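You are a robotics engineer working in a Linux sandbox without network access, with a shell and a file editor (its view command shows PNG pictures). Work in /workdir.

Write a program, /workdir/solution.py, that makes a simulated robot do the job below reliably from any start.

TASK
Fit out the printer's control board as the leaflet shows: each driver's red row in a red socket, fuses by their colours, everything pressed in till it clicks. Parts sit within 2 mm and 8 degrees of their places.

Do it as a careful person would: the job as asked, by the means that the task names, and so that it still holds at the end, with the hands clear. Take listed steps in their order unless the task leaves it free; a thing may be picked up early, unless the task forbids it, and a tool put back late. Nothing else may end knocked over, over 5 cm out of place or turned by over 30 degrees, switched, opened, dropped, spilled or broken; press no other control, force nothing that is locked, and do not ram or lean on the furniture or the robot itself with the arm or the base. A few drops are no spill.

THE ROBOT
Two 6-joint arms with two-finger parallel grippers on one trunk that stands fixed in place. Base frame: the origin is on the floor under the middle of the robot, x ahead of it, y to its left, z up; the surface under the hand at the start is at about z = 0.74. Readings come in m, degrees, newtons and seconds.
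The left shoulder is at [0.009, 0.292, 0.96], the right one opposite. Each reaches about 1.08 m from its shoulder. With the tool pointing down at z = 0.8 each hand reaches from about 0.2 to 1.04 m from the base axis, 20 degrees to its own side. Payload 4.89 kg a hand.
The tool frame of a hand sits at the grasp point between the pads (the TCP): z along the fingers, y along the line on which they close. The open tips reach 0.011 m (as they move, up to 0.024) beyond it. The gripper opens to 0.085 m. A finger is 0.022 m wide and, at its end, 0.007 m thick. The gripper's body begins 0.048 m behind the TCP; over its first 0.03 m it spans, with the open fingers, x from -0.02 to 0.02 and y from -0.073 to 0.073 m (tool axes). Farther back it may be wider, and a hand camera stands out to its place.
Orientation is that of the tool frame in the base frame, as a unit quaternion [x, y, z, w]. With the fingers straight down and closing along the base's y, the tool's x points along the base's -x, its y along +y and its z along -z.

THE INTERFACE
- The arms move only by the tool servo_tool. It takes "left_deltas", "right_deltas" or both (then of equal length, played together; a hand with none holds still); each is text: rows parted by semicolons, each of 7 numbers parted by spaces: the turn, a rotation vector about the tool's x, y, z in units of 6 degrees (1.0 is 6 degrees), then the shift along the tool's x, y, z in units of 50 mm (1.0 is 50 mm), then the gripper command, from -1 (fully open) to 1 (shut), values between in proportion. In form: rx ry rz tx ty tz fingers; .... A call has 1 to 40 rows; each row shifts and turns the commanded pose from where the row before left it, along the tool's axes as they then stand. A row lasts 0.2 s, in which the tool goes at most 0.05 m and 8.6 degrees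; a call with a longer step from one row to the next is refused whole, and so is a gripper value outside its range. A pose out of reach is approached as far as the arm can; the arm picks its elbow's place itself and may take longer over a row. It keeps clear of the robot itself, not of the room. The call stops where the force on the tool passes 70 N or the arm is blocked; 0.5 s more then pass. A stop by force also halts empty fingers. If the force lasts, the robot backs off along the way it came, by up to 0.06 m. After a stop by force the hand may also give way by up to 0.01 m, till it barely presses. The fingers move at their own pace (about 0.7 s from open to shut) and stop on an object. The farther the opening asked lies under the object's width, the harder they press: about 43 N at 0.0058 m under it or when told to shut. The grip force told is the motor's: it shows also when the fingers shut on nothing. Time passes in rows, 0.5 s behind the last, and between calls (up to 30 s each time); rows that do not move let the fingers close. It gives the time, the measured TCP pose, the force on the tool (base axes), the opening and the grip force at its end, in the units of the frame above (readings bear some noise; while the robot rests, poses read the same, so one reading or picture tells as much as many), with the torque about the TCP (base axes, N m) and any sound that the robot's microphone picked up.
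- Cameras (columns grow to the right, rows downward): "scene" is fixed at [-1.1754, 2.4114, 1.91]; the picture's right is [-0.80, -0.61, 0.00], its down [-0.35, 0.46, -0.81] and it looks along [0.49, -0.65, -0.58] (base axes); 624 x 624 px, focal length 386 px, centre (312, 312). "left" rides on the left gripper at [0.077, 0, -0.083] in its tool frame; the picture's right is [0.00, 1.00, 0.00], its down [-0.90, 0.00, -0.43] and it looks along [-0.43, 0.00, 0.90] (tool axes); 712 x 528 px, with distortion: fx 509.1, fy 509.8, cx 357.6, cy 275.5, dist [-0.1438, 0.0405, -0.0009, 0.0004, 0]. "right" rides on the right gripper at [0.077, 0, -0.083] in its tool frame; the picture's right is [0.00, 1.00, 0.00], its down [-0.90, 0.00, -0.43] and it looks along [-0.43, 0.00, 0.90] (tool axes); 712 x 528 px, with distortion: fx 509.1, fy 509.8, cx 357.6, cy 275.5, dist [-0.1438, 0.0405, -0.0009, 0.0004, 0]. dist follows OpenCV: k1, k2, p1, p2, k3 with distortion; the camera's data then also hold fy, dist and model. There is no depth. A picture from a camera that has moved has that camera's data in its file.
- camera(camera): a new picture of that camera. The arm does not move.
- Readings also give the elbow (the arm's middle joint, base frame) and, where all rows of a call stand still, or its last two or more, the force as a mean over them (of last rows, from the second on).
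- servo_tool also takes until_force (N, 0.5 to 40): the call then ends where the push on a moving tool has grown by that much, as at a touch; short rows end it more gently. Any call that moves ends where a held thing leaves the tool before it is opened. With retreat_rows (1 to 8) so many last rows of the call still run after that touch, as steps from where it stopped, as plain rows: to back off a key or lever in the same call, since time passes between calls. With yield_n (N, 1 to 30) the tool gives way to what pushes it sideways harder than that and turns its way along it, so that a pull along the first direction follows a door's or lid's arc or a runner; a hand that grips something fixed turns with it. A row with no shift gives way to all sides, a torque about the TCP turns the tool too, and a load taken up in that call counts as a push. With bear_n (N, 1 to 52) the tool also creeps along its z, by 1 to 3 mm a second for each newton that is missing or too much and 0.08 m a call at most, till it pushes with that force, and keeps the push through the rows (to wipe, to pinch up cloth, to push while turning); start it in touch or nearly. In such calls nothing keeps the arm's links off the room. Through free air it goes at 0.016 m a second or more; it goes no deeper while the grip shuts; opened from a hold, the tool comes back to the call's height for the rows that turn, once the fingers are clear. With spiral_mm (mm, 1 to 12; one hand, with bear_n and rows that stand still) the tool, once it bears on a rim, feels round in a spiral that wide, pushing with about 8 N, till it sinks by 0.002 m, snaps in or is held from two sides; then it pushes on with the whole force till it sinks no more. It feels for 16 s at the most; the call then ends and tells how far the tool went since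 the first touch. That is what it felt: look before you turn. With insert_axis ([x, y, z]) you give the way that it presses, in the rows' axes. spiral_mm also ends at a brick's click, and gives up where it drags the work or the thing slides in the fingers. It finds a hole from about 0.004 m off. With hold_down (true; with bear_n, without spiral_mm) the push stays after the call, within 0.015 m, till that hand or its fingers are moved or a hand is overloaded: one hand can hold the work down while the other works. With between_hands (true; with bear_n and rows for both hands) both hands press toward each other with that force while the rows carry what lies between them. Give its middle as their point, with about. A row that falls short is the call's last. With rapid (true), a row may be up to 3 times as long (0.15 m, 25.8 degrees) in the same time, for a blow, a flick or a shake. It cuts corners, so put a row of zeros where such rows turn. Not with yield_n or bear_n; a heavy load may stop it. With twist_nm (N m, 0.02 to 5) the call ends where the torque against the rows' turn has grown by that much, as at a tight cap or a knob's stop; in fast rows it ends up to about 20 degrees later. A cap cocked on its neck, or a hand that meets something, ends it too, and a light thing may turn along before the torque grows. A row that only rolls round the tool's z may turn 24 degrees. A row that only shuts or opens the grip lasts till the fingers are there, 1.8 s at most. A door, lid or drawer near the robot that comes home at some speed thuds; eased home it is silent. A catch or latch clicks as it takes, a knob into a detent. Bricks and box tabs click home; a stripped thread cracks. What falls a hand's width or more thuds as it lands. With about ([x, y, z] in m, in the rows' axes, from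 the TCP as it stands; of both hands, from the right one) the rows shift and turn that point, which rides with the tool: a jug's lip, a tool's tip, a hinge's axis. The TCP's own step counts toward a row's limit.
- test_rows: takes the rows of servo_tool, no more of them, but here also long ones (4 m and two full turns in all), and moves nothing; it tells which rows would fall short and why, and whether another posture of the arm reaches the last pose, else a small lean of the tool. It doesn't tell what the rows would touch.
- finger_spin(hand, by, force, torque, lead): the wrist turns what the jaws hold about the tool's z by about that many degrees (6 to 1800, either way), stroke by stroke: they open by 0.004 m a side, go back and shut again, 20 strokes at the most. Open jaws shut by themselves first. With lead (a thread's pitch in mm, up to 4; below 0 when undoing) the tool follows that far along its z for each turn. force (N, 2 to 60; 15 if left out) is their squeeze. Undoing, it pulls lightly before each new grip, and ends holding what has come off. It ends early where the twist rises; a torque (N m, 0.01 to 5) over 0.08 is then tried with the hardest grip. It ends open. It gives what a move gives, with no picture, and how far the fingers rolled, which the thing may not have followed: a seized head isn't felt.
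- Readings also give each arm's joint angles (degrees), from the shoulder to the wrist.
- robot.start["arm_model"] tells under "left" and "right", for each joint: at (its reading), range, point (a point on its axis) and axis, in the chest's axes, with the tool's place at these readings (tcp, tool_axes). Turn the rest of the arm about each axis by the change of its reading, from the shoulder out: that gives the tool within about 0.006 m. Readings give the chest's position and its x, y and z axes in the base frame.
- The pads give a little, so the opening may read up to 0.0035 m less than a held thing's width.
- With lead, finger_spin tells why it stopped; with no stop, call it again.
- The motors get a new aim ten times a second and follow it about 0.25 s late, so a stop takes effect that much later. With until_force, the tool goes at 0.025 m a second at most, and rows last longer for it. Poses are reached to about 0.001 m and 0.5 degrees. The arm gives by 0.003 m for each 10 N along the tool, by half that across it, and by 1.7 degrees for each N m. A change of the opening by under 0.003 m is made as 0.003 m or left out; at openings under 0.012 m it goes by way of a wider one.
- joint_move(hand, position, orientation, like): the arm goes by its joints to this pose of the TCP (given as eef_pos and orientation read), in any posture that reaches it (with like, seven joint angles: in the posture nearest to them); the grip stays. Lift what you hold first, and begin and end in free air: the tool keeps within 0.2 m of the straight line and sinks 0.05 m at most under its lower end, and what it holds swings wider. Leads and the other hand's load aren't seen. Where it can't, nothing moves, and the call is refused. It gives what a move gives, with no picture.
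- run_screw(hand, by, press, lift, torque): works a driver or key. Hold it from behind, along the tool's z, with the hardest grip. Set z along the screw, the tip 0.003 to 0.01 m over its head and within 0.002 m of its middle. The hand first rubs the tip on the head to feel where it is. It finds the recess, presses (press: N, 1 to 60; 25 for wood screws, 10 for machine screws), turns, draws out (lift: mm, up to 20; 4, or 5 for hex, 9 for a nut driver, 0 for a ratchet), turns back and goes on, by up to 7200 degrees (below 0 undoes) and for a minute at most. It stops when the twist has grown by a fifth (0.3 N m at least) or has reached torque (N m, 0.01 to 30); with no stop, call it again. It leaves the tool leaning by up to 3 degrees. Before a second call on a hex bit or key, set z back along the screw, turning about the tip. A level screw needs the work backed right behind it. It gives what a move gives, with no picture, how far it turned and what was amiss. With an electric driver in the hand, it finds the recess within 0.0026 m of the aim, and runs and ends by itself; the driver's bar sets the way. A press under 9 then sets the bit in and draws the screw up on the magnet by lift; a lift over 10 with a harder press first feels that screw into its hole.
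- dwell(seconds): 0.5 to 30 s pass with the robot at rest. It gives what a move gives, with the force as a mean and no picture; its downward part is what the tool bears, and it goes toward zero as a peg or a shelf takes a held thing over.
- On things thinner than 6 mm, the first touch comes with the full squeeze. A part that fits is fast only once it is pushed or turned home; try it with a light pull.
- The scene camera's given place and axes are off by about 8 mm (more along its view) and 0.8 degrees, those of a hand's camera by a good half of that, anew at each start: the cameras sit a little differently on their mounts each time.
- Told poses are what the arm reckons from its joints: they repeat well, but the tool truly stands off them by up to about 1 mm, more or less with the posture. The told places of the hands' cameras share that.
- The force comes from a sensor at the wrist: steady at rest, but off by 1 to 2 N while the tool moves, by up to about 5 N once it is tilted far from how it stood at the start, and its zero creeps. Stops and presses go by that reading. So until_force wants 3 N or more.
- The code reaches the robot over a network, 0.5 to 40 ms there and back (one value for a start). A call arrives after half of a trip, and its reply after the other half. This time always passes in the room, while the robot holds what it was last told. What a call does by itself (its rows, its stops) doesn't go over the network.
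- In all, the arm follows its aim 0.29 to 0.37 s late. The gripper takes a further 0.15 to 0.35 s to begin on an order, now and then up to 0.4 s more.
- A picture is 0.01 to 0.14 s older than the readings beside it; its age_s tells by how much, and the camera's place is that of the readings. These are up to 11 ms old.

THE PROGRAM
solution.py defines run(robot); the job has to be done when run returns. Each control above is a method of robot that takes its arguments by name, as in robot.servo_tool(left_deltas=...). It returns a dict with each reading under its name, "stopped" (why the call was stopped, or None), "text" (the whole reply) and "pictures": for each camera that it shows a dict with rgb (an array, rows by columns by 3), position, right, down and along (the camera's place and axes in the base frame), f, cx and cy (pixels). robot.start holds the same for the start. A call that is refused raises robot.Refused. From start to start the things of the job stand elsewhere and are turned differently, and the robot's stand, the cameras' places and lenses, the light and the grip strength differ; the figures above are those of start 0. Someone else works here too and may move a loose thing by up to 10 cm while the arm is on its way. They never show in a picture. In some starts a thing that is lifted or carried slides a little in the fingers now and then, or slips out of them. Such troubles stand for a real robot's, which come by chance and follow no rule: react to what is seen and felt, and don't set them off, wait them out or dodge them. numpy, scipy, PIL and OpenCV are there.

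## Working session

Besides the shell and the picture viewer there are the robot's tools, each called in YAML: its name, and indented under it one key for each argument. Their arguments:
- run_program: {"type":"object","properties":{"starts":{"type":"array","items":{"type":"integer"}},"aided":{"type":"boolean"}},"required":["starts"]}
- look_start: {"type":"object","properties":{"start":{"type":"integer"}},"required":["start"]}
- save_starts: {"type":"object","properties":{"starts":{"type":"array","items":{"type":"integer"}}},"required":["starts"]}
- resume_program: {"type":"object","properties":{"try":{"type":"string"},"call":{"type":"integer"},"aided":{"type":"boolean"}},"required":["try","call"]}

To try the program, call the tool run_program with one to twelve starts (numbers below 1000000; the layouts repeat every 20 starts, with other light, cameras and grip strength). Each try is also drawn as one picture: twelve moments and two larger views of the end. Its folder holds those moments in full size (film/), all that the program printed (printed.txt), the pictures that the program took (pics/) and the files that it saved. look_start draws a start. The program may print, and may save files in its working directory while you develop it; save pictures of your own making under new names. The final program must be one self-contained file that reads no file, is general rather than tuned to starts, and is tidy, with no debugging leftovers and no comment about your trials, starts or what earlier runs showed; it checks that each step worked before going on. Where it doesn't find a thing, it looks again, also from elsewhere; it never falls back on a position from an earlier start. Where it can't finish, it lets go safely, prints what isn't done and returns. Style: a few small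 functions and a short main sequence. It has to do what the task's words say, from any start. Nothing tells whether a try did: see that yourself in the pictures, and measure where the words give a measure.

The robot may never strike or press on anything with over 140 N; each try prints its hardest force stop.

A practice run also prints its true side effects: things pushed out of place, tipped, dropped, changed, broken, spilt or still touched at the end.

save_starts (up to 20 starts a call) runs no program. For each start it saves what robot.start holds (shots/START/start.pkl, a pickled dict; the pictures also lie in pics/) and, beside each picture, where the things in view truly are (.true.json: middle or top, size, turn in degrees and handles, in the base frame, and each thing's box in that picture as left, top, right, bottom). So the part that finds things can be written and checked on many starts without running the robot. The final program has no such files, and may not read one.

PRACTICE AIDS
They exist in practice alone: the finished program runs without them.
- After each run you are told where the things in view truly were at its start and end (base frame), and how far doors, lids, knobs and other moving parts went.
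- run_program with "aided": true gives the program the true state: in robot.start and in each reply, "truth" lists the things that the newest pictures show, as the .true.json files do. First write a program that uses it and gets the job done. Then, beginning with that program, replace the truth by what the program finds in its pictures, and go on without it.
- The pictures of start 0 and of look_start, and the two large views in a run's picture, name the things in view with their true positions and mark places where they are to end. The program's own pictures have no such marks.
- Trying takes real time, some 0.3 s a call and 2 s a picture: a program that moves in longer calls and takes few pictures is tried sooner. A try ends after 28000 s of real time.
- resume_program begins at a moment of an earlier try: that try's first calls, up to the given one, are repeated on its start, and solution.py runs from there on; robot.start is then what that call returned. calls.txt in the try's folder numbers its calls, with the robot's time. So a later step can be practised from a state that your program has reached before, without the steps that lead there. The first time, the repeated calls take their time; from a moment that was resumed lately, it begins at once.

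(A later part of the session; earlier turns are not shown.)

```bash
cd /workdir && wc -l src/* && cat src/00_head.py src/10_geom.py src/20_models.py src/30_vision.py
```

```text
   29 src/00_head.py
  164 src/10_geom.py
  139 src/20_models.py
  298 src/30_vision.py
  182 src/35_table.py
  128 src/40_arm.py
  210 src/50_bench.py
  162 src/60_plan.py
  226 src/70_act.py
  128 src/90_main.py
 1666 total
"""Fit out the printer's control board: drivers, fuses, relay, terminal plugs, fan mount.

One arm does the work. Its camera is calibrated on the board, and every thing is found by fitting a
box model to pictures. Lying parts go by way of a free spot near the table's edge, where the hand
has room to tilt and take them by their top end. Poses are 4x4 matrices, in metres, in the base frame.
"""
from contextlib import suppress
from copy import copy
from dataclasses import dataclass, replace
from functools import cache, cached_property, lru_cache
from itertools import product

import cv2
import numpy as np
from scipy.ndimage import maximum_filter1d
from scipy.optimize import least_squares
from scipy.spatial.distance import cdist
from scipy.spatial.transform import Rotation

MM = 0.001
X, Y, Z = np.eye(3)
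TABLE_Z = 0.74
SAFE_Z = TABLE_Z + 0.108


class Trouble(Exception):
    """A step that did not work out."""


# ---------------------------------------------------------------- geometry

def unit(v):
    return np.asarray(v, float) / np.linalg.norm(v, axis=-1, keepdims=True)


def turn(axis, degrees):
    return Rotation.from_rotvec(unit(axis) * np.radians(degrees)).as_matrix()


def heading(degrees):
    return np.array([np.cos(np.radians(degrees)), np.sin(np.radians(degrees)), 0.0])


def bearing(v):
    return np.degrees(np.arctan2(v[1], v[0]))


def angle(a, b):
    return np.degrees(np.arccos(np.clip(unit(a) @ unit(b), -1, 1)))


def axes(z, x):
    """The rotation with this z axis whose x axis is nearest to x."""
    z = unit(z)
    x = unit(x - z * (x @ z))
    return np.c_[x, np.cross(z, x), z]


def pose(position=(0, 0, 0), rotation=np.eye(3)):
    T = np.eye(4)
    T[:3, :3], T[:3, 3] = rotation, position
    return T


def inverse(T):
    return pose(-T[:3, :3].T @ T[:3, 3], T[:3, :3].T)


def apply(T, points):
    return points @ T[:3, :3].T + T[:3, 3]


def shifted(T, shift):
    return pose(T[:3, 3] + shift, T[:3, :3])


def nudged(T, step, pivot):
    """T turned by the rotation vector step[:3] about the pivot and shifted by step[3:]."""
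    R = Rotation.from_rotvec(step[:3]).as_matrix()
    return pose(pivot + step[3:] - R @ pivot, R) @ T


def step_to(A, B, pivot):
    """The step that nudges B to A."""
    change = A @ inverse(B)
    return np.r_[Rotation.from_matrix(change[:3, :3]).as_rotvec(), apply(change, pivot) - pivot]


def distance(A, B):
    return np.linalg.norm(A[:3, 3] - B[:3, 3])


def swivel(A, B):
    """The angle between the orientations of two poses."""
    return np.degrees(np.arccos(np.clip((np.sum(A[:3, :3] * B[:3, :3]) - 1) / 2, -1, 1)))


def span(middle, size):
    return middle - size / 2, middle + size / 2


class Shape:
    """Boxes (material, x range, y range, z range in mm) in a thing's own frame."""

    def __init__(self, boxes):
        self.boxes = list(boxes)
        self.material = np.array([list(MATERIALS).index(box[0]) for box in self.boxes])
        ranges = np.sort([box[1:] for box in self.boxes], axis=2) * MM
        self.low, self.high = ranges[..., 0], ranges[..., 1]
        self.corners = np.array([corner for box in ranges for corner in product(*box)])
        self.middle = (self.low.min(0) + self.high.max(0)) / 2
        self.size = self.high.max(0) - self.low.min(0)
        self.radius = np.linalg.norm(self.corners - self.middle, axis=1).max()
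        self.area = self.size.prod() / self.size.min() / MM ** 2

    @cached_property
    def outline(self):
        """Points along all box edges, and their directions."""
        points, directions = [], []
        for (low, high), axis in product(zip(self.low, self.high), range(3)):
            count = int((high[axis] - low[axis]) / max(self.radius / 50, 0.7 * MM))
            steps = list(zip(low, high))
            steps[axis] = np.linspace(low[axis], high[axis], count + 2)[1:-1]
            points += product(*steps)
            directions += [np.eye(3)[axis]] * 4 * count
        return np.array(points), np.array(directions)

    @cached_property
    def cloud(self):
        """Points throughout the boxes, at most 15 mm apart."""
        return np.array([point for ends in zip(self.low, self.high)
                         for point in product(*(np.linspace(a, b, 2 + int((b - a) / 0.015)) for a, b in zip(*ends)))])


@dataclass(eq=False)
class Thing:
    """A shape at a pose."""
    shape: Shape
    pose: np.ndarray

    def at(self, T):
        return Thing(self.shape, T)

    def on(self, lines):
        """The thing with its middle where the lines (point, direction) cross. On a single line it keeps its height."""
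        across = [(np.eye(3) - np.outer(way, way), point - self.middle) for point, way in lines]
        shift = np.linalg.solve(sum(A for A, _ in across) + 1e-4 * np.outer(Z, Z), sum(A @ gap for A, gap in across))
        return self.at(shifted(self.pose, shift))

    @property
    def middle(self):
        return apply(self.pose, self.shape.middle)

    @property
    def reversed(self):
        return self.at(self.pose @ pose(rotation=turn(Z, 180)))

    @property
    def corners(self):
        return apply(self.pose, self.shape.corners)

    def cast(self, origin, rays):
        """Distance, material (0 for a miss) and face axis of each ray's first hit."""
        shape, towards = self.shape, self.middle - origin
        hits = np.zeros((3, len(rays)))
        hits[0] = np.inf
        close = towards @ towards - (rays @ towards) ** 2 < shape.radius ** 2
        start = apply(inverse(self.pose), origin)
        slope = (1 / (rays[close] @ self.pose[:3, :3] + 1e-12)).T.astype(np.float32)[:, None]
        a, b = ((side - start).T.astype(np.float32)[..., None] * slope for side in (shape.low, shape.high))
        entries = np.minimum(a, b)
        near, far = entries.max(0), np.maximum(a, b).min(0)
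        near[(near > far) | (far < 0)] = np.inf
        box, ray = near.argmin(0), np.arange(near.shape[1])
        hits[:, close] = near[box, ray], shape.material[box] * np.isfinite(near[box, ray]), entries[:, box, ray].argmax(0)
        return hits

    @cached_property
    def points(self):
        return np.r_[self.corners, apply(self.pose, self.shape.outline[0])]

    def clearance(self, points, most):
        """The distance to the nearest of the points, or most if that is less."""
        shape, local = self.shape, apply(inverse(self.pose), points)
        local = local[(np.abs(local - shape.middle) < shape.size / 2 + most).all(1), None]
        return np.linalg.norm(np.maximum(np.maximum(shape.low - local, local - shape.high), 0), axis=2).min(initial=most)

    def room(self, others, most):
        """The distance to the nearest of the other things, or most if that is less."""
        near = [other for other in others if self.clearance(other.middle[None], other.shape.radius + most) < other.shape.radius + most]
        return min((a.clearance(b.points, most) for other in near for a, b in ((self, other), (other, self))), default=most)


# ---------------------------------------------------------------- the things

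# Each material's colour relative to the table top, and how readily its pixels show each tint.
TINTS = ("pale", "dark", "red", "orange", "yellow", "green", "blue")
MATERIALS = {
    "table": ((1.0, 1.0, 1.0), {"pale": 1}),
    "steel": ((1.0, 1.0, 1.0), {"pale": 1}),
    "white": ((1.2, 1.2, 1.2), {"pale": 1}),
    "grey": ((0.6, 0.6, 0.6), {"pale": 1, "dark": 0.3}),
    "black": ((0.25, 0.25, 0.25), {"dark": 1}),
    "red": ((1.0, 0.2, 0.2), {"red": 1}),
    "orange": ((1.2, 0.65, 0.15), {"orange": 1}),
    "yellow": ((1.2, 1.05, 0.2), {"yellow": 1}),
    "gold": ((1.0, 0.8, 0.35), {"yellow": 0.5, "orange": 0.5, "pale": 0.5, "dark": 0.1}),
    "pins": ((1.0, 0.9, 0.65), {"yellow": 0.5, "orange": 0.5, "pale": 0.8, "dark": 0.1, "red": 0.1}),
    "green": ((0.3, 0.8, 0.35), {"green": 1}),
    "pcb": ((0.2, 0.35, 0.25), {"green": 0.6, "dark": 0.2, "pale": 0.7}),
    "blue": ((0.2, 0.4, 0.9), {"blue": 1, "dark": 0.1}),
}
COLOURS = np.array([colour for colour, _ in MATERIALS.values()])
LOG_ODDS = np.log([[shown.get(tint, 0.04) for tint in TINTS] for _, shown in MATERIALS.values()])


class Part(Shape):
    """A part, upright as it sits on the board.

    It is first spotted as a patch of its colour. rests are the turns (axis, degrees) in which it can lie. handles are the ways to hold it: the axis
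    along which the jaws close, the height and the width there, and how low the fingertips may go if
    it is to be put in that way, all in mm. A keyed part fits only one way round.
    """

    def __init__(self, name, colour, keyed, boxes, rests, handles):
        super().__init__(boxes)
        self.name, self.keyed, self.handles = name, keyed, handles
        self.tint = next(iter(MATERIALS[colour][1]))
        self.patch = max(np.sort(np.ptp(box[1:], axis=1))[1:].prod() for box in boxes if box[0] == colour)
        turns = [turn(*rest) for rest in rests]
        self.rests = [pose([*-(R @ self.middle)[:2], -(self.corners @ R[2]).min()], R) for R in turns]


DRIVER = Part(
    "driver", "blue", True,
    [("white", span(0, 15.2), span(0, 20.3), (2.45, 4.05)), ("blue", span(0, 10), span(0, 14), (4.05, 17))]
    + [box for colour, x in (("red", -6.35), ("black", 6.35))
       for box in ((colour, span(x, 2.5), span(0, 20.3), (0, 2.45)), (colour, span(x, 2.5), span(0, 20.3), (4.05, 5)),
                   ("pins", span(x, 0.7), span(0, 18.8), (-6, 0)))],
    [(Y, 102), (Y, -102), (Y, 0), (X, 104), (X, -104), (X, 180)],
    [(Y, 10, 14, 5.7), (X, 10, 10, 5.7), (Y, 2.4, 20.3, None), (X, 2.4, 15.2, None), (Z, 5.5, 23, None)])
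FUSES = [Part(
    f"{colour} fuse", colour, False,
    [(colour, span(0, 4.8), span(0, 18.6), (0, 10.5)), (colour, span(0, 5.5), span(0, 19), (10.5, 12.6))]
    + [("steel", span(0, 0.7), span(y, 5.2), (-6.5, 0)) for y in (-4.65, 4.65)],
    [(Y, 88), (X, 90), (X, 180)],
    [(Y, 7, 19, 1.5), (X, 7, 5.5, 1.5), (Y, 7, 19, None), (Z, 3, 19.1, None)])
    for colour in ("red", "blue", "yellow")]
RELAY = Part(
    "relay", "black", False,
    [("black", span(0, 22), span(0, 15.5), (0, 24))]
    + [("gold", span(x, 0.8), span(0, 9.8), (-7.9, 0)) for x in (-4.55, 4.55)],
    [(X, 90), (Y, 90), (X, 180)],
    [(X, 14, 22, 2), (Y, 14, 15.6, 2), (X, 12, 22, None), (Y, 12, 15.6, None), (Z, 8, 32, None)])
PLUG = Part(
    "plug", "green", True,
    [("green", span(0, 20.4), span(0, 11.2), (8, 22)), ("green", span(0, 19), (-2, 4.5), (0, 8))]
    + [box for x in (-7.62, -2.54, 2.54, 7.62) for box in (("steel", span(x, 3.3), span(0.45, 3.3), (21.7, 22.1)),
                                                           ("black", span(x, 3.2), (-5.65, -4.6), (11, 15.5)))],
    [(X, 90), (X, -90), (X, 0), (Y, 90), (Y, -90), (X, 180)],
    [(Y, 18.5, 11.2, 14.6), (X, 14, 20.4, None), (Y, 14, 11.2, None), (Z, 11, 22, None)])
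FAN_MOUNT = Part(
    "fan mount", "black", False,
    [("orange", span(0, 147.2), span(0, 43.8), (0, 4.8)), ("black", span(0, 39.5), span(0, 39.5), (4.8, 14.6))]
    + [box for x in (-80, 80) for box in (("orange", span(x, 16.8), span(0, 4), (0, 7.7)),
                                          ("orange", span(x, 4), span(0, 16.8), (0, 7.7)))],
    [(X, 0)],
    [(Y, 9, 40, 5.8), (X, 9, 40, 5.8)])
PARTS = [FAN_MOUNT, PLUG, DRIVER, *FUSES, RELAY]

# The board's frame is in the middle of its top face: x along the row of drivers, y towards that row.
BOARD_HEIGHT = 53.7 * MM
DRIVER_X, FUSE_X, PLUG_X = (-56, -28, 0, 28, 56), (-74, -48, -22), (42, 72)
BOARD = Shape(
    [("steel", span(0, 200), span(0, 110), (-53.7, -5)),
     ("pcb", span(0, 180), span(0, 96), (-1.6, 0)),
     ("white", span(12, 18.2), span(-27, 18.2), (0, 8))]
    + [box for x in DRIVER_X for box in (("red", span(x - 6.35, 4.8), span(20, 23.2), (0, 8.5)),
                                         ("black", (x - 3.95, x + 8.75), span(20, 23.2), (0, 8.5)))]
    + [box for fuse, x in zip(FUSES, FUSE_X) for box in (("black", span(x, 6.4), span(-25, 22), (0, 9)),
                                                         (fuse.tint, span(x, 16), span(-42.25, 7.6), (-1, 0.02)))]
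    + [box for x in PLUG_X for box in (("green", span(x, 23.8), span(-30.5, 11.8), (0, 9)),
                                       ("green", span(x, 23.8), (-26, -24.6), (9, 15)))]
    + [box for x in (-80, 80) for box in (("steel", span(x, 8), span(20, 8), (0, 33)),
                                          ("steel", span(x, 4.5), span(20, 4.5), (33, 39)))])

# The fuse rack as it looks, and as an obstacle: the fingers may come down on its thin plate as on the table.
RACK_Y = (-58, 0, 58)
RACK, FLAT_RACK = (Shape([("steel", span(0, 43.5), span(0, 167.6), (-1, plate))]
                         + [("grey", span(0, 12), span(y, 26), (0, 11)) for y in RACK_Y]) for plate in (2.5, 0))


@dataclass(frozen=True)
class Seat:
    """Where a part belongs on the board, how deep it goes in, and the shift that sets it on the rim instead, in mm."""
    part: Part
    place: tuple
    depth: float
    rim: tuple


# In the leaflet's order.
SEATS = ([Seat(DRIVER, (x, 20, 8.5), 6, (0, 5, 0)) for x in DRIVER_X]
         + [Seat(fuse, (x, -25, 9), 6.5, (0, 4.6, 0)) for fuse, x in zip(FUSES, FUSE_X)]
         + [Seat(RELAY, (12, -27, 8), 7.9, (3.3, 0, 0))]
         + [Seat(PLUG, (x, -32.15, 1), 8, (0, -4.2, 0)) for x in PLUG_X]
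         + [Seat(FAN_MOUNT, (0, 20, 33), 6, (5.5, 0, 0))])


def fingertip(gap):
    """How far the fingertips reach beyond the TCP: they swing on links as the jaws close."""
    return np.sqrt(0.05715 ** 2 - (gap / 2 - 0.0051) ** 2) - 0.0328


@cache
def hand_shape(half):
    """The gripper and its camera in the tool's frame, with the jaws half mm from the middle."""
    tip = fingertip(2 * half * MM) / MM
    fingers = [("black", span(0, width), (side * half, side * (half + thickness)), (tip - back, tip - front))
               for side in (-1, 1)
               for width, thickness, front, back in ((22, 7.5, 0, 20), (22, 13, 20, 38), (27, 27, 36, 50), (39, 36, 50, 75))]
    return Shape(fingers + [("black", span(0, 44), span(0, 2 * max(54, half + 36)), (-90, -48)),
                            ("black", span(0, 82), span(0, 84), (-200, -88)),
                            ("black", (-58, -27), span(0, 50), (-115, -71)),
                            ("black", (61, 101), span(0, 50), (-114, -73)),
                            ("black", (37, 101), span(0, 50), (-130, -110))])


def hand_at(tool, gap):
    return Thing(hand_shape(round(gap / MM * 2) / 4), tool)


# ---------------------------------------------------------------- pictures

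class View:
    """A hand camera's picture, placed by the arm's own reading. The correction of the mount is shared with the arm."""

    def __init__(self, picture, tool, lens, mount, gap):
< truncated lines 351-364 >
...t8(self.tint == TINTS.index("orange")), cv2.MORPH_OPEN, np.ones((15, 15)))
        return cv2.dilate(plate, np.ones((9, 9)))

    @property
    def camera(self):
        return self.told @ mount_correction(*self.mount)

    def project(self, points):
        local = apply(inverse(self.camera), points)
        a, b = np.moveaxis(np.clip(local[..., :2] / np.maximum(local[..., 2:], 1e-3), -1.5, 1.5), -1, 0)
        k1, k2, p1, p2, k3 = self.dist
        r = a * a + b * b
        scale = 1 + r * (k1 + r * (k2 + r * k3))
        bent = np.stack([a * scale + 2 * p1 * a * b + p2 * (r + 2 * a * a),
                         b * scale + 2 * p2 * a * b + p1 * (r + 2 * b * b)], -1)
        return bent * self.matrix.diagonal()[:2] + self.matrix[:2, 2]

    def rays(self, pixels):
        flat = cv2.undistortPoints(np.reshape(pixels, (-1, 1, 2)).astype(float), self.matrix, self.dist)[:, 0]
        return unit(np.c_[flat, np.ones(len(flat))] @ self.camera[:3, :3].T)

    def on_level(self, pixels, z):
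        origin, rays = self.camera[:3, 3], self.rays(pixels).reshape(*np.shape(pixels)[:-1], 3)
        return origin + rays * (z - origin[2]) / np.minimum(rays[..., 2:], -0.05)

    def range(self, points):
        return np.linalg.norm(points - self.camera[:3, 3], axis=-1)

    def across(self, point, size):
        """How many pixels a length covers at that point."""
        return size * self.matrix[0, 0] / self.range(point)

    def inside(self, pixels, margin=0):
        return ((pixels >= margin) & (pixels <= np.array(self.tint.shape[::-1]) - 1 - margin)).all(-1)

    def cast(self, scene, rays):
        """Distance, material and face axis where the rays first meet the fingers or a thing of the scene."""
        hits = np.array([thing.cast(self.camera[:3, 3], rays) for thing in (self.fingers, *scene)])
        depth, material, face = hits[hits[:, 0].argmin(0), :, np.arange(len(rays))].T
        return depth, material.astype(int), face

    def sees(self, points, scene, margin=0):
        depth = self.cast(scene, unit(points - self.camera[:3, 3]))[0]
        return self.inside(self.project(points), margin) & (depth > self.range(points) - 0.2 * MM)


@lru_cache(16)
def mount_correction(*step):
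    return nudged(np.eye(4), np.array(step), np.zeros(3))


def table_colour(rgb):
    """The commonest colour among the picture's brighter, greyish pixels."""
    pixels = rgb[::4, ::4].reshape(-1, 3) + 1
    pixels = pixels[pixels.min(1) > 0.7 * pixels.max(1)]
    pixels = pixels[pixels.mean(1) > 0.55 * np.percentile(pixels.mean(1), 85)]
    return np.median(pixels, 0)


def tints(rgb):
    """Each pixel's index into TINTS."""
    hue, saturation, value = cv2.split(cv2.cvtColor(rgb, cv2.COLOR_RGB2HSV))
    coloured = (saturation > 0.22) & (saturation * value > 0.09)
    by_hue = np.array([2, 3, 4, 5, 6, 2])[np.digitize(hue, [15, 38, 75, 180, 290])]
    return np.where(coloured, by_hue, value < 0.42).astype(np.uint8)


def sample(image, pixels, method=cv2.INTER_LINEAR):
    pixels = pixels.astype(np.float32)
    return cv2.remap(image, pixels[..., 0], pixels[..., 1], method, borderMode=cv2.BORDER_REPLICATE)


def find_edges(view, thing, reach, scene):
    """For the thing's visible edge points: the points, picture normals, best pixels nearby, contrasts."""
    own, directions = thing.shape.outline
    keep = view.sees(apply(thing.pose, own), [thing, *scene], reach + 2)
    if not keep.any():
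        return np.zeros((0, 3)), np.zeros((0, 2)), np.zeros((0, 2)), np.zeros(0)
    own, points = own[keep], apply(thing.pose, own[keep])
    pixels = view.project(points)
    along = view.project(points + 0.1 * MM * directions[keep] @ thing.pose[:3, :3].T) - pixels
    normals = unit(along[:, ::-1] * (1, -1) + 1e-9)
    (_, behind, face), (_, ahead, other_face) = (view.cast([thing, *scene], view.rays(pixels + side * normals))
                                                 for side in (-1, 1))
    keep = (behind != ahead) | ((face != other_face) & (behind > 0))
    if not isinstance(thing.shape, Part):
        keep &= sample(view.covered, pixels[None])[0] == 0
    for side in (-4, 4):
        keep &= view.cast(scene, view.rays(pixels + side * normals))[0] > view.range(points) + 2 * MM
    change = COLOURS[ahead] - COLOURS[behind]
    plain = np.linalg.norm(change, axis=1) < 0.2
    change = unit(np.where(plain[:, None], 1.0, change - 0.5 * change.mean(1, keepdims=True)))

    offsets = np.arange(-reach - 1, reach + 1.1, 0.5)
    profiles = sample(view.rgb, pixels[:, None] + offsets[:, None] * normals[:, None])
    slopes = np.einsum("nsc,nc->ns", profiles[:, 4:] - profiles[:, :-4], change)
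    offset, contrast = peaks(np.where(plain[:, None], 0.6 * np.abs(slopes), slopes), offsets[2:-2])
    return own[keep], normals[keep], (pixels + offset[:, None] * normals)[keep], contrast[keep]


def peaks(curves, offsets):
    """Place and height of each curve's best peak, preferring those near offset 0."""
    rows, last = np.arange(len(curves)), len(offsets) - 2
    best = np.clip((curves * np.exp(-0.5 * (offsets / offsets[-1]) ** 2)).argmax(1), 1, last)
    best = np.clip(best + curves[rows[:, None], best[:, None] + (-1, 0, 1)].argmax(1) - 1, 1, last)
    before, peak, after = (curves[rows, best + k] for k in (-1, 0, 1))
    between = np.clip(0.5 * (after - before) / np.maximum(2 * peak - before - after, 1e-6), -1, 1)
    return offsets[best] + between * (offsets[1] - offsets[0]), np.maximum(peak, 0) * (peak >= np.maximum(before, after))


def solve(views, edges, thing, start, freedom, tolerance, frame=np.eye(3), calibrate=None):
    """The thing, moved to lay its edge points on their pixels to within about tolerance pixels.

    freedom is how far it is likely to be turned about the frame's x, y, z (degrees) and shifted along
    them (mm) from the start. With calibrate, a function that gives further misses, the camera's mount
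    is corrected too.
    """
    mount = views[0].mount
    scales = np.r_[np.radians(freedom[:3]), np.multiply(freedom[3:], MM), np.repeat([np.radians(1), 5 * MM], 3)]
    weights = np.clip(np.concatenate([found[3] for found in edges]) / 0.25, 0, 0.5)

    def place(values):
        step = values * scales[:len(values)]
        if calibrate:
            mount[:] = step[6:]
        return nudged(start.pose, np.r_[frame @ step[:3], frame @ step[3:6]], start.middle)

    def misses(values):
        T = place(values)
        errors = np.concatenate([((view.project(apply(T, points)) - pixels) * normals).sum(1)
                                 for view, (points, normals, pixels, _) in zip(views, edges)]) / tolerance
        return np.r_[weights * np.sign(errors) * np.sqrt(np.log1p(errors ** 2)), values, calibrate() if calibrate else []]

    so_far = step_to(thing.pose, start.pose, start.middle).reshape(2, 3) @ frame
    so_far = (np.r_[so_far.ravel(), mount] / scales)[:12 if calibrate else 6]
    found = least_squares(lambda change: misses(so_far + change), 0 * so_far, method="lm", ftol=1e-4, max_nfev=200)
    return thing.at(place(so_far + found.x))


def fit(views, start, freedom, scene=(), reaches=(8, 5, 3, 2), frame=np.eye(3)):
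    """The thing, moved till its edges lie on the pictures' edges, searching ever fewer pixels away."""
    thing = start
    for reach in reaches:
        edges = [find_edges(view, thing, reach, scene) for view in views]
        thing = solve(views, edges, thing, start, freedom, reach / 4, frame)
    return thing


def edge_support(views, thing, scene=()):
    """From 0 to 1: how clearly the pictures show the thing's edges where they ought to be."""
    support = [np.zeros(10)]
    for view in views:
        points, _, pixels, contrast = find_edges(view, thing, 2, scene)
        misses = np.linalg.norm(view.project(apply(thing.pose, points)) - pixels, axis=1)
        support.append(np.clip(contrast / 0.1, 0, 1) * np.exp(-0.5 * misses ** 2))
    return np.concatenate(support).mean()


def changes(view, board, earlier, earlier_board):
    """Where a view of the board differs from an earlier one from the same side by more than a shadow would."""
    pixels = np.stack(np.meshgrid(*map(np.arange, view.tint.shape[::-1])), -1)
    points = apply(earlier_board.pose @ inverse(board.pose), view.on_level(pixels, board.pose[2, 3] + 6 * MM))
    now, then = (np.log(cv2.blur(rgb, (3, 3)) + 0.06) for rgb in (view.rgb, sample(earlier.rgb, earlier.project(points))))
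    differences = []
    for shift in product((-1, 0, 1), repeat=2):
        ratio = now - np.roll(then, shift, (0, 1))
        differences.append(np.linalg.norm(ratio - np.clip(ratio.mean(2, keepdims=True), -0.3, 0.1), axis=2))
    return np.float32(np.clip(np.min(differences, axis=0) / 0.15 - 0.5, 0, 1))


def pixel_grid(view, point, radius, cell, scene):
    """Rays through a square grid around the point, and there each material's log odds against the background."""
    steps = np.arange(-radius, radius + 1) * cell
    pixels = np.stack(np.meshgrid(steps, steps), -1) + view.project(point)
    rays = view.rays(pixels)
    depth, background, _ = (values.reshape(pixels.shape[:2]) for values in view.cast(scene, rays))
    shown = np.array([sample(view.tint, pixels + cell * np.array(spot), cv2.INTER_NEAREST)
                      for spot in product((-0.25, 0.25), repeat=2)])
    usual = LOG_ODDS[background, shown] if view.changed is None else 1 - 4 * sample(view.changed, pixels)
    evidence = (LOG_ODDS[:, shown] - usual).mean(1)
    return rays.reshape(*depth.shape, 3), np.float32(evidence * (view.inside(pixels) & (depth > view.range(point))))


def colour_support(views, thing, scene=()):
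    """How well the thing explains the colours: log odds summed over its area in square mm, mean of the views."""
    total = 0.0
    for view in views:
        cell = thing.shape.radius / 24
        rays, evidence = pixel_grid(view, thing.middle, 24, view.across(thing.middle, cell), scene)
        material = thing.cast(view.camera[:3, 3], rays.reshape(-1, 3))[1].astype(int)
        hit = np.flatnonzero(material)
        total += evidence.reshape(len(evidence), -1)[material[hit], hit].sum() * (cell / MM) ** 2
    return total / len(views)


def search(views, shape, rests, spot, step, scene=()):
    """The shape in each rest and turn about the vertical where it best fits the colours near the spot, best first.

    The spot is near the shape's middle. With one view the shape stays at the height of the rest.
    """
    size, guesses = max(16, int(shape.radius / (4 * MM))), []
    slack = size * 2 // 3
    grids = [(view.camera[:3, 3], *pixel_grid(view, spot, size + slack, view.across(spot, shape.radius) / size, scene))
             for view in views]
    for rest, yaw in product(rests, range(0, 360, step)):
        thing, total, lines = Thing(shape, pose(rotation=turn(Z, yaw)) @ rest), 0, []
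        for eye, rays, evidence in grids:
            window = rays[slack:-slack, slack:-slack]
            material = thing.on([(eye, window[size, size])]).cast(eye, window.reshape(-1, 3))[1].reshape(window.shape[:2])
            scores = sum(cv2.matchTemplate(evidence[m], np.float32(material == m), cv2.TM_CCORR) for m in set(shape.material))
            _, score, _, (column, row) = cv2.minMaxLoc(scores)
            total += score
            lines.append((eye, rays[row + size, column + size]))
        guesses.append((total, thing.on(lines)))
    return [thing for _, thing in sorted(guesses, key=lambda guess: -guess[0])]


def spots(view, part, level):
    """The middles, on that level, of the patches of about the part's size that have changed, or else have its tint."""
    mask = view.tint == TINTS.index(part.tint) if view.changed is None else view.changed > 0.5
    mask = cv2.morphologyEx(np.uint8(mask), cv2.MORPH_CLOSE, np.ones((3, 3)))
    _, _, stats, centres = cv2.connectedComponentsWithStats(cv2.morphologyEx(mask, cv2.MORPH_OPEN, np.ones((3, 3))))
    return [spot for area, spot in zip(stats[1:, 4], view.on_level(centres, level)[1:])
            if 0.22 * part.patch < area / view.across(spot, MM) ** 2 < 2.5 * part.area]


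def distinct(guesses, count):
    """The first few guesses that are turned differently."""
    kept = []
    for guess in guesses:
        if len(kept) < count and all(swivel(guess.pose, other.pose) > 30 for other in kept):
            kept.append(guess)
    return kept


def find_board(view, shape):
    """The board as one picture shows it at one of its greenest places, or None."""
    green = cv2.blur(np.float32(view.tint == TINTS.index("green")), (121, 121))
    for _ in range(3):
        pixel = cv2.minMaxLoc(green)[3]
        guesses = search([view], shape, [pose((TABLE_Z + BOARD_HEIGHT) * Z)], view.on_level(pixel, TABLE_Z + BOARD_HEIGHT / 2), 4)
        boards = [fit([view], guess, (0.3, 0.3, 5, 8, 8, 8), reaches=(16, 12, 8, 5, 3, 2)) for guess in distinct(guesses, 2)]
        board = max(boards, key=lambda board: edge_support([view], board))
        note("board", board.middle * 1e3, bearing(board.pose[:3, 0]), np.array([(edge_support([view], b), colour_support([view], b)) for b in boards]).ravel())  # DBG
        if edge_support([view], board) > 0.45 and colour_support([view], board) > 3000:
            return board
        cv2.circle(green, pixel, 130, 0, cv2.FILLED)
    return None


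def levelled(board):
    """The board standing squarely on the table."""
    return board.at(pose([*board.pose[:2, 3], TABLE_Z + BOARD_HEIGHT], axes(Z, board.pose[:3, 0])))


def between_fingers(view):
    """The point midway between the fingertips as the picture shows it, in the camera's frame."""
    tips, bare = Thing(Shape(view.fingers.shape.boxes[::4]), view.tool), copy(view)
    bare.fingers = tips.at(shifted(view.tool, Z))
    seen = fit([bare], tips, (0.1, 0.1, 0.5, 1.5, 2, 1.5), reaches=(14, 10, 6, 3, 2), frame=view.tool[:3, :3])
    note("fingers", (seen.middle - tips.middle) @ view.tool[:3, :3] * 1e3, edge_support([bare], seen))  # DBG
    return apply(inverse(view.camera), seen.middle)


def agree(sightings):
    """The one board that all (view, board) sightings show, once the camera's mount is corrected.

    The last round also makes the fingers appear in the middle of the hand.
    """
    views = [view for view, _ in sightings]
    start = board = levelled(sightings[-1][1])
    edges, freedom = [find_edges(view, seen, 2, ()) for view, seen in sightings], (0.05, 0.05, 3, 5, 5, 0.01)
    for tolerance in (20, 4, 1):
        board = solve(views, edges, board, start, freedom, tolerance, calibrate=list)
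    middle = np.median([between_fingers(view) for view in views], axis=0)
    board = solve(views, edges, board, start, freedom, 0.5,
                  calibrate=lambda: [apply(inverse(views[0].tool) @ views[0].camera, middle)[1] / (0.01 * MM)])
    note("calibrated", board.middle * 1e3, bearing(board.pose[:3, 0]), np.degrees(views[0].mount[:3]), views[0].mount[3:] * 1e3, np.array([edge_support([v], board) for v in views]))  # DBG
    return board
```

```bash
cd /workdir && cat src/35_table.py src/40_arm.py
```

```text
# ---------------------------------------------------------------- the table

class Table:
    """The table top with the leaflet. Its frame lies on the front edge, with x pointing away from the robot."""
    DEPTH, CELL, CLUTTER_HEIGHT = 0.52, 2 * MM, 0.065

    def __init__(self, views, board):
        centre, steps = np.r_[board.middle[:2], TABLE_Z], np.arange(-0.5, 0.5, 4 * MM)
        cells = plane(steps, steps)
        pale = np.sign(mosaic(views, centre + cells, [board], lambda view: view.bare - 0.5))
        edges = []
        for yaw in bearing(centre) + np.arange(-50, 50, 0.5):
            profile = np.histogram(cells @ heading(yaw), steps[steps < 0], weights=pale)[0]
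            rise = np.correlate(profile, np.repeat([-1, 1], 4))
            edges.append((rise.max(), yaw, steps[rise.argmax() + 4]))
        _, self.yaw, offset = max(edges)
        self.pose = pose(centre + offset * heading(self.yaw), turn(Z, self.yaw))
        front = apply(inverse(self.pose), centre + cells[pale > 0])
        front = front[np.abs(front[:, 0] - 0.03) < 0.02]
        if len(front) < 100:
            raise Trouble("the table's edge is not to be seen")
        self.ends = np.percentile(front[:, 1], [0.5, 99.5])
        self.cells = apply(self.pose, plane(np.arange(0, self.DEPTH, self.CELL), np.arange(-0.5, 0.5, self.CELL)))
        self.free = np.ones(self.cells.shape[:2])
        self.leaflet = self.find_leaflet(views, board)

    def stencil(self, image, stripes, yaws):
        """For each yaw, (score, pose) where all of the stripes(across, along in mm) match the cells' image, best first."""
        steps, guesses = np.arange(-115, 116) * self.CELL, []
        for yaw in yaws:
            across, along, _ = np.moveaxis(plane(steps, steps) @ turn(Z, yaw) / MM, -1, 0)
            matches = [cv2.filter2D(image, -1, stripe, borderType=cv2.BORDER_CONSTANT) for stripe in stripes(across, along)]
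            _, score, _, (column, row) = cv2.minMaxLoc(np.sqrt(np.maximum(matches, 0)).sum(0))
            guesses.append((score, pose(self.cells[row, column], turn(Z, self.yaw + yaw))))
        return sorted(guesses, key=lambda guess: -guess[0])

    def find_leaflet(self, views, board):
        """The leaflet's leaning face, known by the dark line at its foot. Unseen, it may be anywhere along the back."""
        def line(across, along):
            return [np.select([np.abs(along) < 210, np.abs(along) < 225], [1, -3])
                    * np.select([np.abs(across) < 2, (np.abs(across + 8) < 4) & (np.abs(along) < 210)], [1, -0.5])]

        dark = mosaic(views, self.cells, [board], lambda view: np.minimum(10 * darkness(view, 9), 1))
        dark[:int(0.3 / self.CELL)] = 0
        (score, foot), width = self.stencil(dark, line, np.arange(-25, 25, 0.5))[0], 430
        note("leaflet", score, foot[:2, 3] * 1e3, bearing(foot[:3, 0]))  # DBG
        if score < 12:
            foot, width = self.pose @ pose(max(0.41, apply(inverse(self.pose), board.corners)[:, 0].max()) * X), 4000
        return Thing(Shape([("white", (0, 2), span(0, width), (0, 297))]), foot @ pose(rotation=turn(Y, 25)))

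    def holds(self, point):
        depth, side, _ = apply(inverse(self.pose), point)
        return 0 < depth < self.DEPTH and abs(side) < 0.5

    def map_clutter(self, views, scene):
        """Note the large coloured patches that no known thing accounts for."""
        coloured = np.uint8(mosaic(views, self.cells, scene, lambda view: view.tint > 1) > 0.6)
        clutter = cv2.morphologyEx(coloured, cv2.MORPH_OPEN, np.ones((7, 7)))
        self.free = np.minimum(cv2.distanceTransform(1 - clutter, cv2.DIST_L2, 3) * self.CELL, 1)

    def overhang(self, points):
        """How far each point is out over the floor. Beyond its ends the table may have neighbours."""
        depth, side, _ = apply(inverse(self.pose), points).T
        return np.minimum(-depth, np.minimum(side - self.ends[0], self.ends[1] - side) - 0.015)

    def clearance(self, points):
        """How far the points keep from the table, its neighbours and the leaflet."""
        return min(np.maximum(points[:, 2] - TABLE_Z, self.overhang(points) - 5 * MM).min(), -self.under_leaflet(points).max())

    def under_leaflet(self, points):
        """How far each point would have to rise to be clear of the leaflet."""
        behind, side, _ = apply(inverse(self.leaflet.pose), points).T
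        return np.minimum(2.4 * (behind + 5 * MM), 4 * (self.leaflet.shape.size[1] / 2 + 5 * MM - np.abs(side)))

    def cell(self, points):
        """The rows and columns of the cells under the points."""
        depth, side, _ = apply(inverse(self.pose), points).T
        return tuple(np.clip(np.c_[depth, side + 0.5] // self.CELL, 0, np.array(self.free.shape) - 1).astype(int).T)

    def cluttered(self, points):
        return (self.free[self.cell(points[points[:, 2] < TABLE_Z + self.CLUTTER_HEIGHT])] < 0.012).any()

    @lru_cache(1)
    def relief(self, *scene):
        """For each cell, the top of the highest thing within 12 mm of it."""
        tops = np.float32(TABLE_Z + self.CLUTTER_HEIGHT * (self.free < 0.02))
        for box in np.concatenate([thing.corners for thing in scene]).reshape(-1, 8, 3):
            outline = cv2.convexHull(np.int32(np.column_stack(self.cell(box)[::-1])))
            tops = np.maximum(tops, cv2.fillConvexPoly(np.zeros_like(tops), outline, box[:, 2].max()))
        return cv2.dilate(tops, cv2.getStructuringElement(cv2.MORPH_ELLIPSE, (13, 13)))


def plane(xs, ys):
    return np.stack(np.broadcast_arrays(xs[:, None], ys, 0.0), -1)


def mosaic(views, cells, scene, image):
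    """The mean of image(view) at each cell over the views that see it, and 0 where none does."""
    seen = np.array([view.sees(cells.reshape(-1, 3), scene).reshape(cells.shape[:2]) for view in views])
    values = [sample(np.float32(image(view)), view.project(cells)) for view in views]
    return (seen * values).sum(0) / np.maximum(seen.sum(0), 1)


def darkness(view, size):
    """From 0 to 1: how much darker than their surroundings the picture's features of under that many pixels are."""
    grey = view.rgb.mean(2) + 1e-3
    return 1 - grey / cv2.morphologyEx(grey, cv2.MORPH_CLOSE, np.ones((size, size)))


def find_rack(views, table, scene):
    """The fuse rack, known by its three dark holders in a row, or None."""
    def holders(across, along):
        return [(np.abs(across) < 5) * np.select([np.abs(along - y) < 13, np.abs(along - y) < 26], [1.0, -1.0]) for y in RACK_Y]

    dark = mosaic(views, table.cells + 0.01 * Z, scene, lambda view: np.minimum(darkness(view, 25), 0.5)) * (table.free > 0.04)
    guesses = distinct([Thing(RACK, T) for _, T in table.stencil(dark, holders, range(0, 180, 3))], 5)
    racks = [fit(views, guess, (0.01, 0.01, 2, 2, 2, 0.01), scene, (4, 3, 2)) for guess in guesses]
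    rack = max(racks, key=lambda rack: edge_support(views, rack, scene))
    note("rack", show(rack), np.array([edge_support(views, r, scene) for r in racks]))  # DBG
    return Thing(FLAT_RACK, rack.pose) if edge_support(views, rack, scene) > 0.19 else None


def likeness(views, thing, scene):
    """How well the thing explains the pictures: 1 or more for the right part at the right pose."""
    return edge_support(views, thing, scene) + 0.15 * min(colour_support(views, thing, scene) / thing.shape.area, 4.5)


def reversal(views, thing, scene):
    """How much better a keyed part fits the other way round. The two look so alike that each view may shift them a little."""
    def score(guess):
        return np.mean([likeness([view], fit([view], guess, (0.01, 0.01, 0.5, 1, 1, 0.01), scene, (6, 4, 3, 2)), scene)
                        for view in views])

    return score(thing.reversed) - score(thing) if thing.shape.keyed else 0


def settle(views, guesses, freedom, scene, reaches=(8, 5, 3, 2)):
    """(likeness, thing) for the guess that fits the views best, or (0, None) if none fits."""
    things = [fit(views, guess, freedom, scene, reaches) for guess in guesses]
    found = [(likeness(views, thing, scene), thing) for thing in things if edge_support(views, thing, scene) > 0.42]
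    score, best = max(found, key=lambda pair: pair[0], default=(0, None))
    return score, best.reversed if best and reversal(views, best, scene) > 0.03 else best


def resting(view, part, spot, scene):
    """Likely poses for a part that rests on the table near the spot."""
    rests = [shifted(rest, TABLE_Z * Z) for rest in part.rests]
    guesses = distinct(search([view], part, rests, spot, 4 if part is FAN_MOUNT else 15, scene), 8)
    return [guess for guess in guesses if colour_support([view], guess, scene) > 0.3 * part.area]


def askew(views, part, spot, scene):
    """(likeness, thing) for a part that lies near the spot at any height and in any attitude."""
    large, views = part is FAN_MOUNT, views[:1] + [view for view in views[1:] if view.inside(view.project(spot), 25)]
    ups = [up for up in product(range(-2, 3), repeat=3) if max(np.abs(up)) == 2 and (up[2] == 2 or not large)]
    rests = [pose(spot - R @ part.middle, R) for R in (axes(up, np.array([0.3, 0.5, 0.8])).T for up in ups)]
    guesses = distinct(search(views, part, rests, spot, 4 if large else 15, scene), 12)
    return settle(views, guesses, (10, 10, 10, 3, 3, 3), scene, (16, 12) * large + (8, 5, 3, 2))


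def apart(point, things):
    return all(np.hypot(*(point - thing.middle)[:2]) > 0.013 for thing in things)


def find_parts(views, table, scene, wanted):
    """The wanted parts that the pictures show best, and others that they only hint at, likeliest first."""
    found, things, hints = [], [], []
    for part, view in product(PARTS, views):
        for spot in spots(view, part, TABLE_Z + 7 * MM) if part in wanted else ():
            new = apart(spot, [thing for score, thing in found if score > 1])
            if new and table.holds(spot) and view.sees(spot[None], scene, 12)[0]:
                guesses = resting(view, part, spot, scene)
                found.append(settle([view], guesses, (1, 1, 10, 2, 2, 0.5), scene, (5, 3, 2)))
                found += [(likeness([view], guess, scene) - 2, guess) for guess in guesses[:1]]
    for score, thing in sorted(found, key=lambda pair: -pair[0]):
        if thing and apart(thing.middle, things + hints):
            lacking = sum(other.shape is thing.shape for other in things) < wanted.count(thing.shape)
            (things if lacking and score > 0 else hints).append(thing)
            note("part" if thing in things else "hint", score, show(thing))  # DBG
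    return things, hints


# ---------------------------------------------------------------- the arm

class Arm:
    """One arm with its gripper and camera. held is the part in the fingers, in the tool's frame."""
    GIVE = 0.5 * MM
    BALL = unit([way for way in product((-1, 0, 1), repeat=3) if any(way)])

    def __init__(self, robot, side):
        self.robot, self.side = robot, side
        self.mount, self.clicked, self.held = np.zeros(6), False, None
        self.read(robot.start)
        self.aim, self.opening = self.tool, self.gap
        picture = robot.start["pictures"][side]
        self.lens = inverse(self.tool) @ pose(picture["position"], axes(picture["along"], np.array(picture["right"])))
        model = robot.start["arm_model"][side]
        points, sideways = np.array(model["point"]), np.array(model["axis"][1])
        self.base = points[0] + robot.start["chest position"]
        self.upper, self.fore = (np.linalg.norm(np.cross(points[k] - points[j], sideways)) for j, k in ((1, 3), (3, 4)))
        self.offset = (points[5] - points[0]) @ sideways
        self.hand = (model["tcp"] - points[5]) @ model["tool_axes"][2]
        self.wrist = (points[6] - points[5]) @ model["axis"][5] * -np.sign(self.offset)
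        self.limits = np.array(model["range"])[[0, 1, 3, 4, 5, 6]]

    def read(self, reply):
        self.reply = reply
        self.clicked |= any(sound in str(reply.get("heard")) for sound in ("snap", "click"))
        self.tool = pose(reply[f"{self.side}_eef_pos"], Rotation.from_quat(reply[f"{self.side}_orientation"]).as_matrix())
        self.gap, self.force = reply[f"{self.side}_finger_gap"], np.array(reply[f"{self.side}_force"])

    def posture(self, T):
        """Joint angles for a tool pose (elbow up), the places of the wrist's housings, and the reach to spare."""
        along = T[:3, 2]
        centre = T[:3, 3] - self.hand * along - self.base
        swing = bearing(centre) - np.degrees(np.arcsin(np.clip(self.offset / np.hypot(*centre[:2]), -1, 1)))
        ahead, sideways = heading(swing), heading(swing + 90)
        link = unit(np.cross(along, sideways))
        wrist = centre - self.wrist * link - self.offset * sideways
        length = np.linalg.norm(wrist)
        cosine = (length ** 2 - self.upper ** 2 - self.fore ** 2) / (2 * self.upper * self.fore)
        elbow = np.arccos(np.clip(cosine, -1, 1))
        shoulder = (np.arctan2(wrist @ ahead, wrist[2])
                    - np.arctan2(self.fore * np.sin(elbow), self.upper + self.fore * np.cos(elbow)))
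        joints = np.degrees([np.radians(swing), shoulder, elbow, shoulder + elbow + np.arctan2(link[2], link @ ahead),
                             np.arccos(along @ sideways), np.arctan2(-link @ T[:3, 1], -link @ T[:3, 0])])
        forearm = np.sin(shoulder + elbow) * ahead + np.cos(shoulder + elbow) * Z
        housings = [wrist + 0.04 * forearm, wrist - 0.08 * self.offset * sideways, wrist + self.offset * sideways, centre]
        return joints, self.base + housings, self.upper + self.fore - length

    def bulk(self, T):
        """Points on balls that enclose the forearm's end and the wrist."""
        return (self.posture(T)[1][:, None] + 0.05 * self.BALL).reshape(-1, 3)

    def reaches(self, T, spare=4 * MM):
        joints, _, left = self.posture(T)
        within = (joints > self.limits[:, 0] + (5, 5, -2, 5, 5, 3)) & (joints < self.limits[:, 1] - (5, 5, 15, 5, 5, 3))
        return left > spare and within.all() and 22 < joints[4] < 158

    def between(self, A, B, step):
        """Poses after A up to B on a straight line, rolling the way that the last joint can."""
        rolls = [self.posture(T)[0][5] for T in (A, B)]
        count = int(max(distance(A, B) / step, swivel(A, B) / 7.5, abs(rolls[1] - rolls[0]) / 19)) + 1
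        while True:
            poses = []
            for t in np.arange(1, count + 1) / count:
                along = unit((1 - t) * A[:3, 2] + t * B[:3, 2])
                T = pose((1 - t) * A[:3, 3] + t * B[:3, 3], axes(along, np.cross(along, [0.3, 0.5, 0.8])))
                roll = self.posture(T)[0][5] - (1 - t) * rolls[0] - t * rolls[1]
                poses.append(T @ pose(rotation=turn(Z, roll)))
            if max(map(swivel, [A] + poses, poses)) < 8.3:
                return poses
            count = int(count * 1.15) + 1

    def play(self, poses, **options):
        """Lead the tool through closely spaced poses. Tells whether it got to the end."""
        while poses:
            rows, aim, poses = [], self.aim, self.between(self.aim, poses[0], 0.045) + poses[1:]
            for T in poses[:40]:
                T = shifted(T, (T - aim)[:3, 3].round(4) - (T - aim)[:3, 3])
                step, aim = inverse(aim) @ T, T
                rows.append([*Rotation.from_matrix(step[:3, :3]).as_rotvec(degrees=True) / 6, *step[:3, 3] / 0.05,
                             np.clip(1 - self.opening / 0.0425, -1, 1)])
            text = "; ".join(" ".join(f"{value:.5f}" for value in row) for row in rows)
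            try:
                self.read(self.robot.servo_tool(**{f"{self.side}_deltas": text}, **options))
            except self.robot.Refused as refusal:
                raise Trouble(f"a move was refused: {refusal}")
            if "leant" in self.reply["text"]: print("LEANT", [l for l in self.reply["text"].splitlines() if "leant" in l])  # DBG
            self.aim = self.abreast(aim) if self.reply["stopped"] else aim
            if distance(self.aim, self.tool) > 2 * MM or swivel(self.aim, self.tool) > 1:
                self.aim = self.tool
            self.check_grip()
            if self.reply["stopped"]:
                return False
            poses = poses[40:]
        return True

    def abreast(self, T):
        """The pose, at the tool's height."""
        return shifted(T, (self.tool - T)[2, 3] * Z)

    def check_grip(self):
        if self.held and (self.gap < 2 * MM or "left the tool" in str(self.reply["stopped"])):
            self.held = None
            raise Trouble("it is not in the fingers")

    def move(self, target, step=0.03, **options):
        return self.play(self.between(self.aim, target, step), **options)

    def bear(self, force, aside=np.zeros(3)):
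        """Push straight down with that force, and shift sideways. The aim is left as far below the tool as the arm gives."""
        aim = shifted(self.aim, aside * (1, 1, 0))
        self.play([aim] * 4, bear_n=force, insert_axis=[-float(value) for value in aim[2, :3]])
        self.aim = shifted(self.abreast(aim), -self.GIVE * force * Z)

    def jaws(self, opening):
        self.opening = opening
        self.play([self.aim])
        self.wait()

    def wait(self, seconds=0.5):
        self.read(self.robot.dwell(seconds=seconds))
        self.check_grip()

    def look(self):
        self.wait()
        return View(self.robot.camera(camera=self.side)["pictures"][self.side], self.tool, self.lens, self.mount, self.gap)
```

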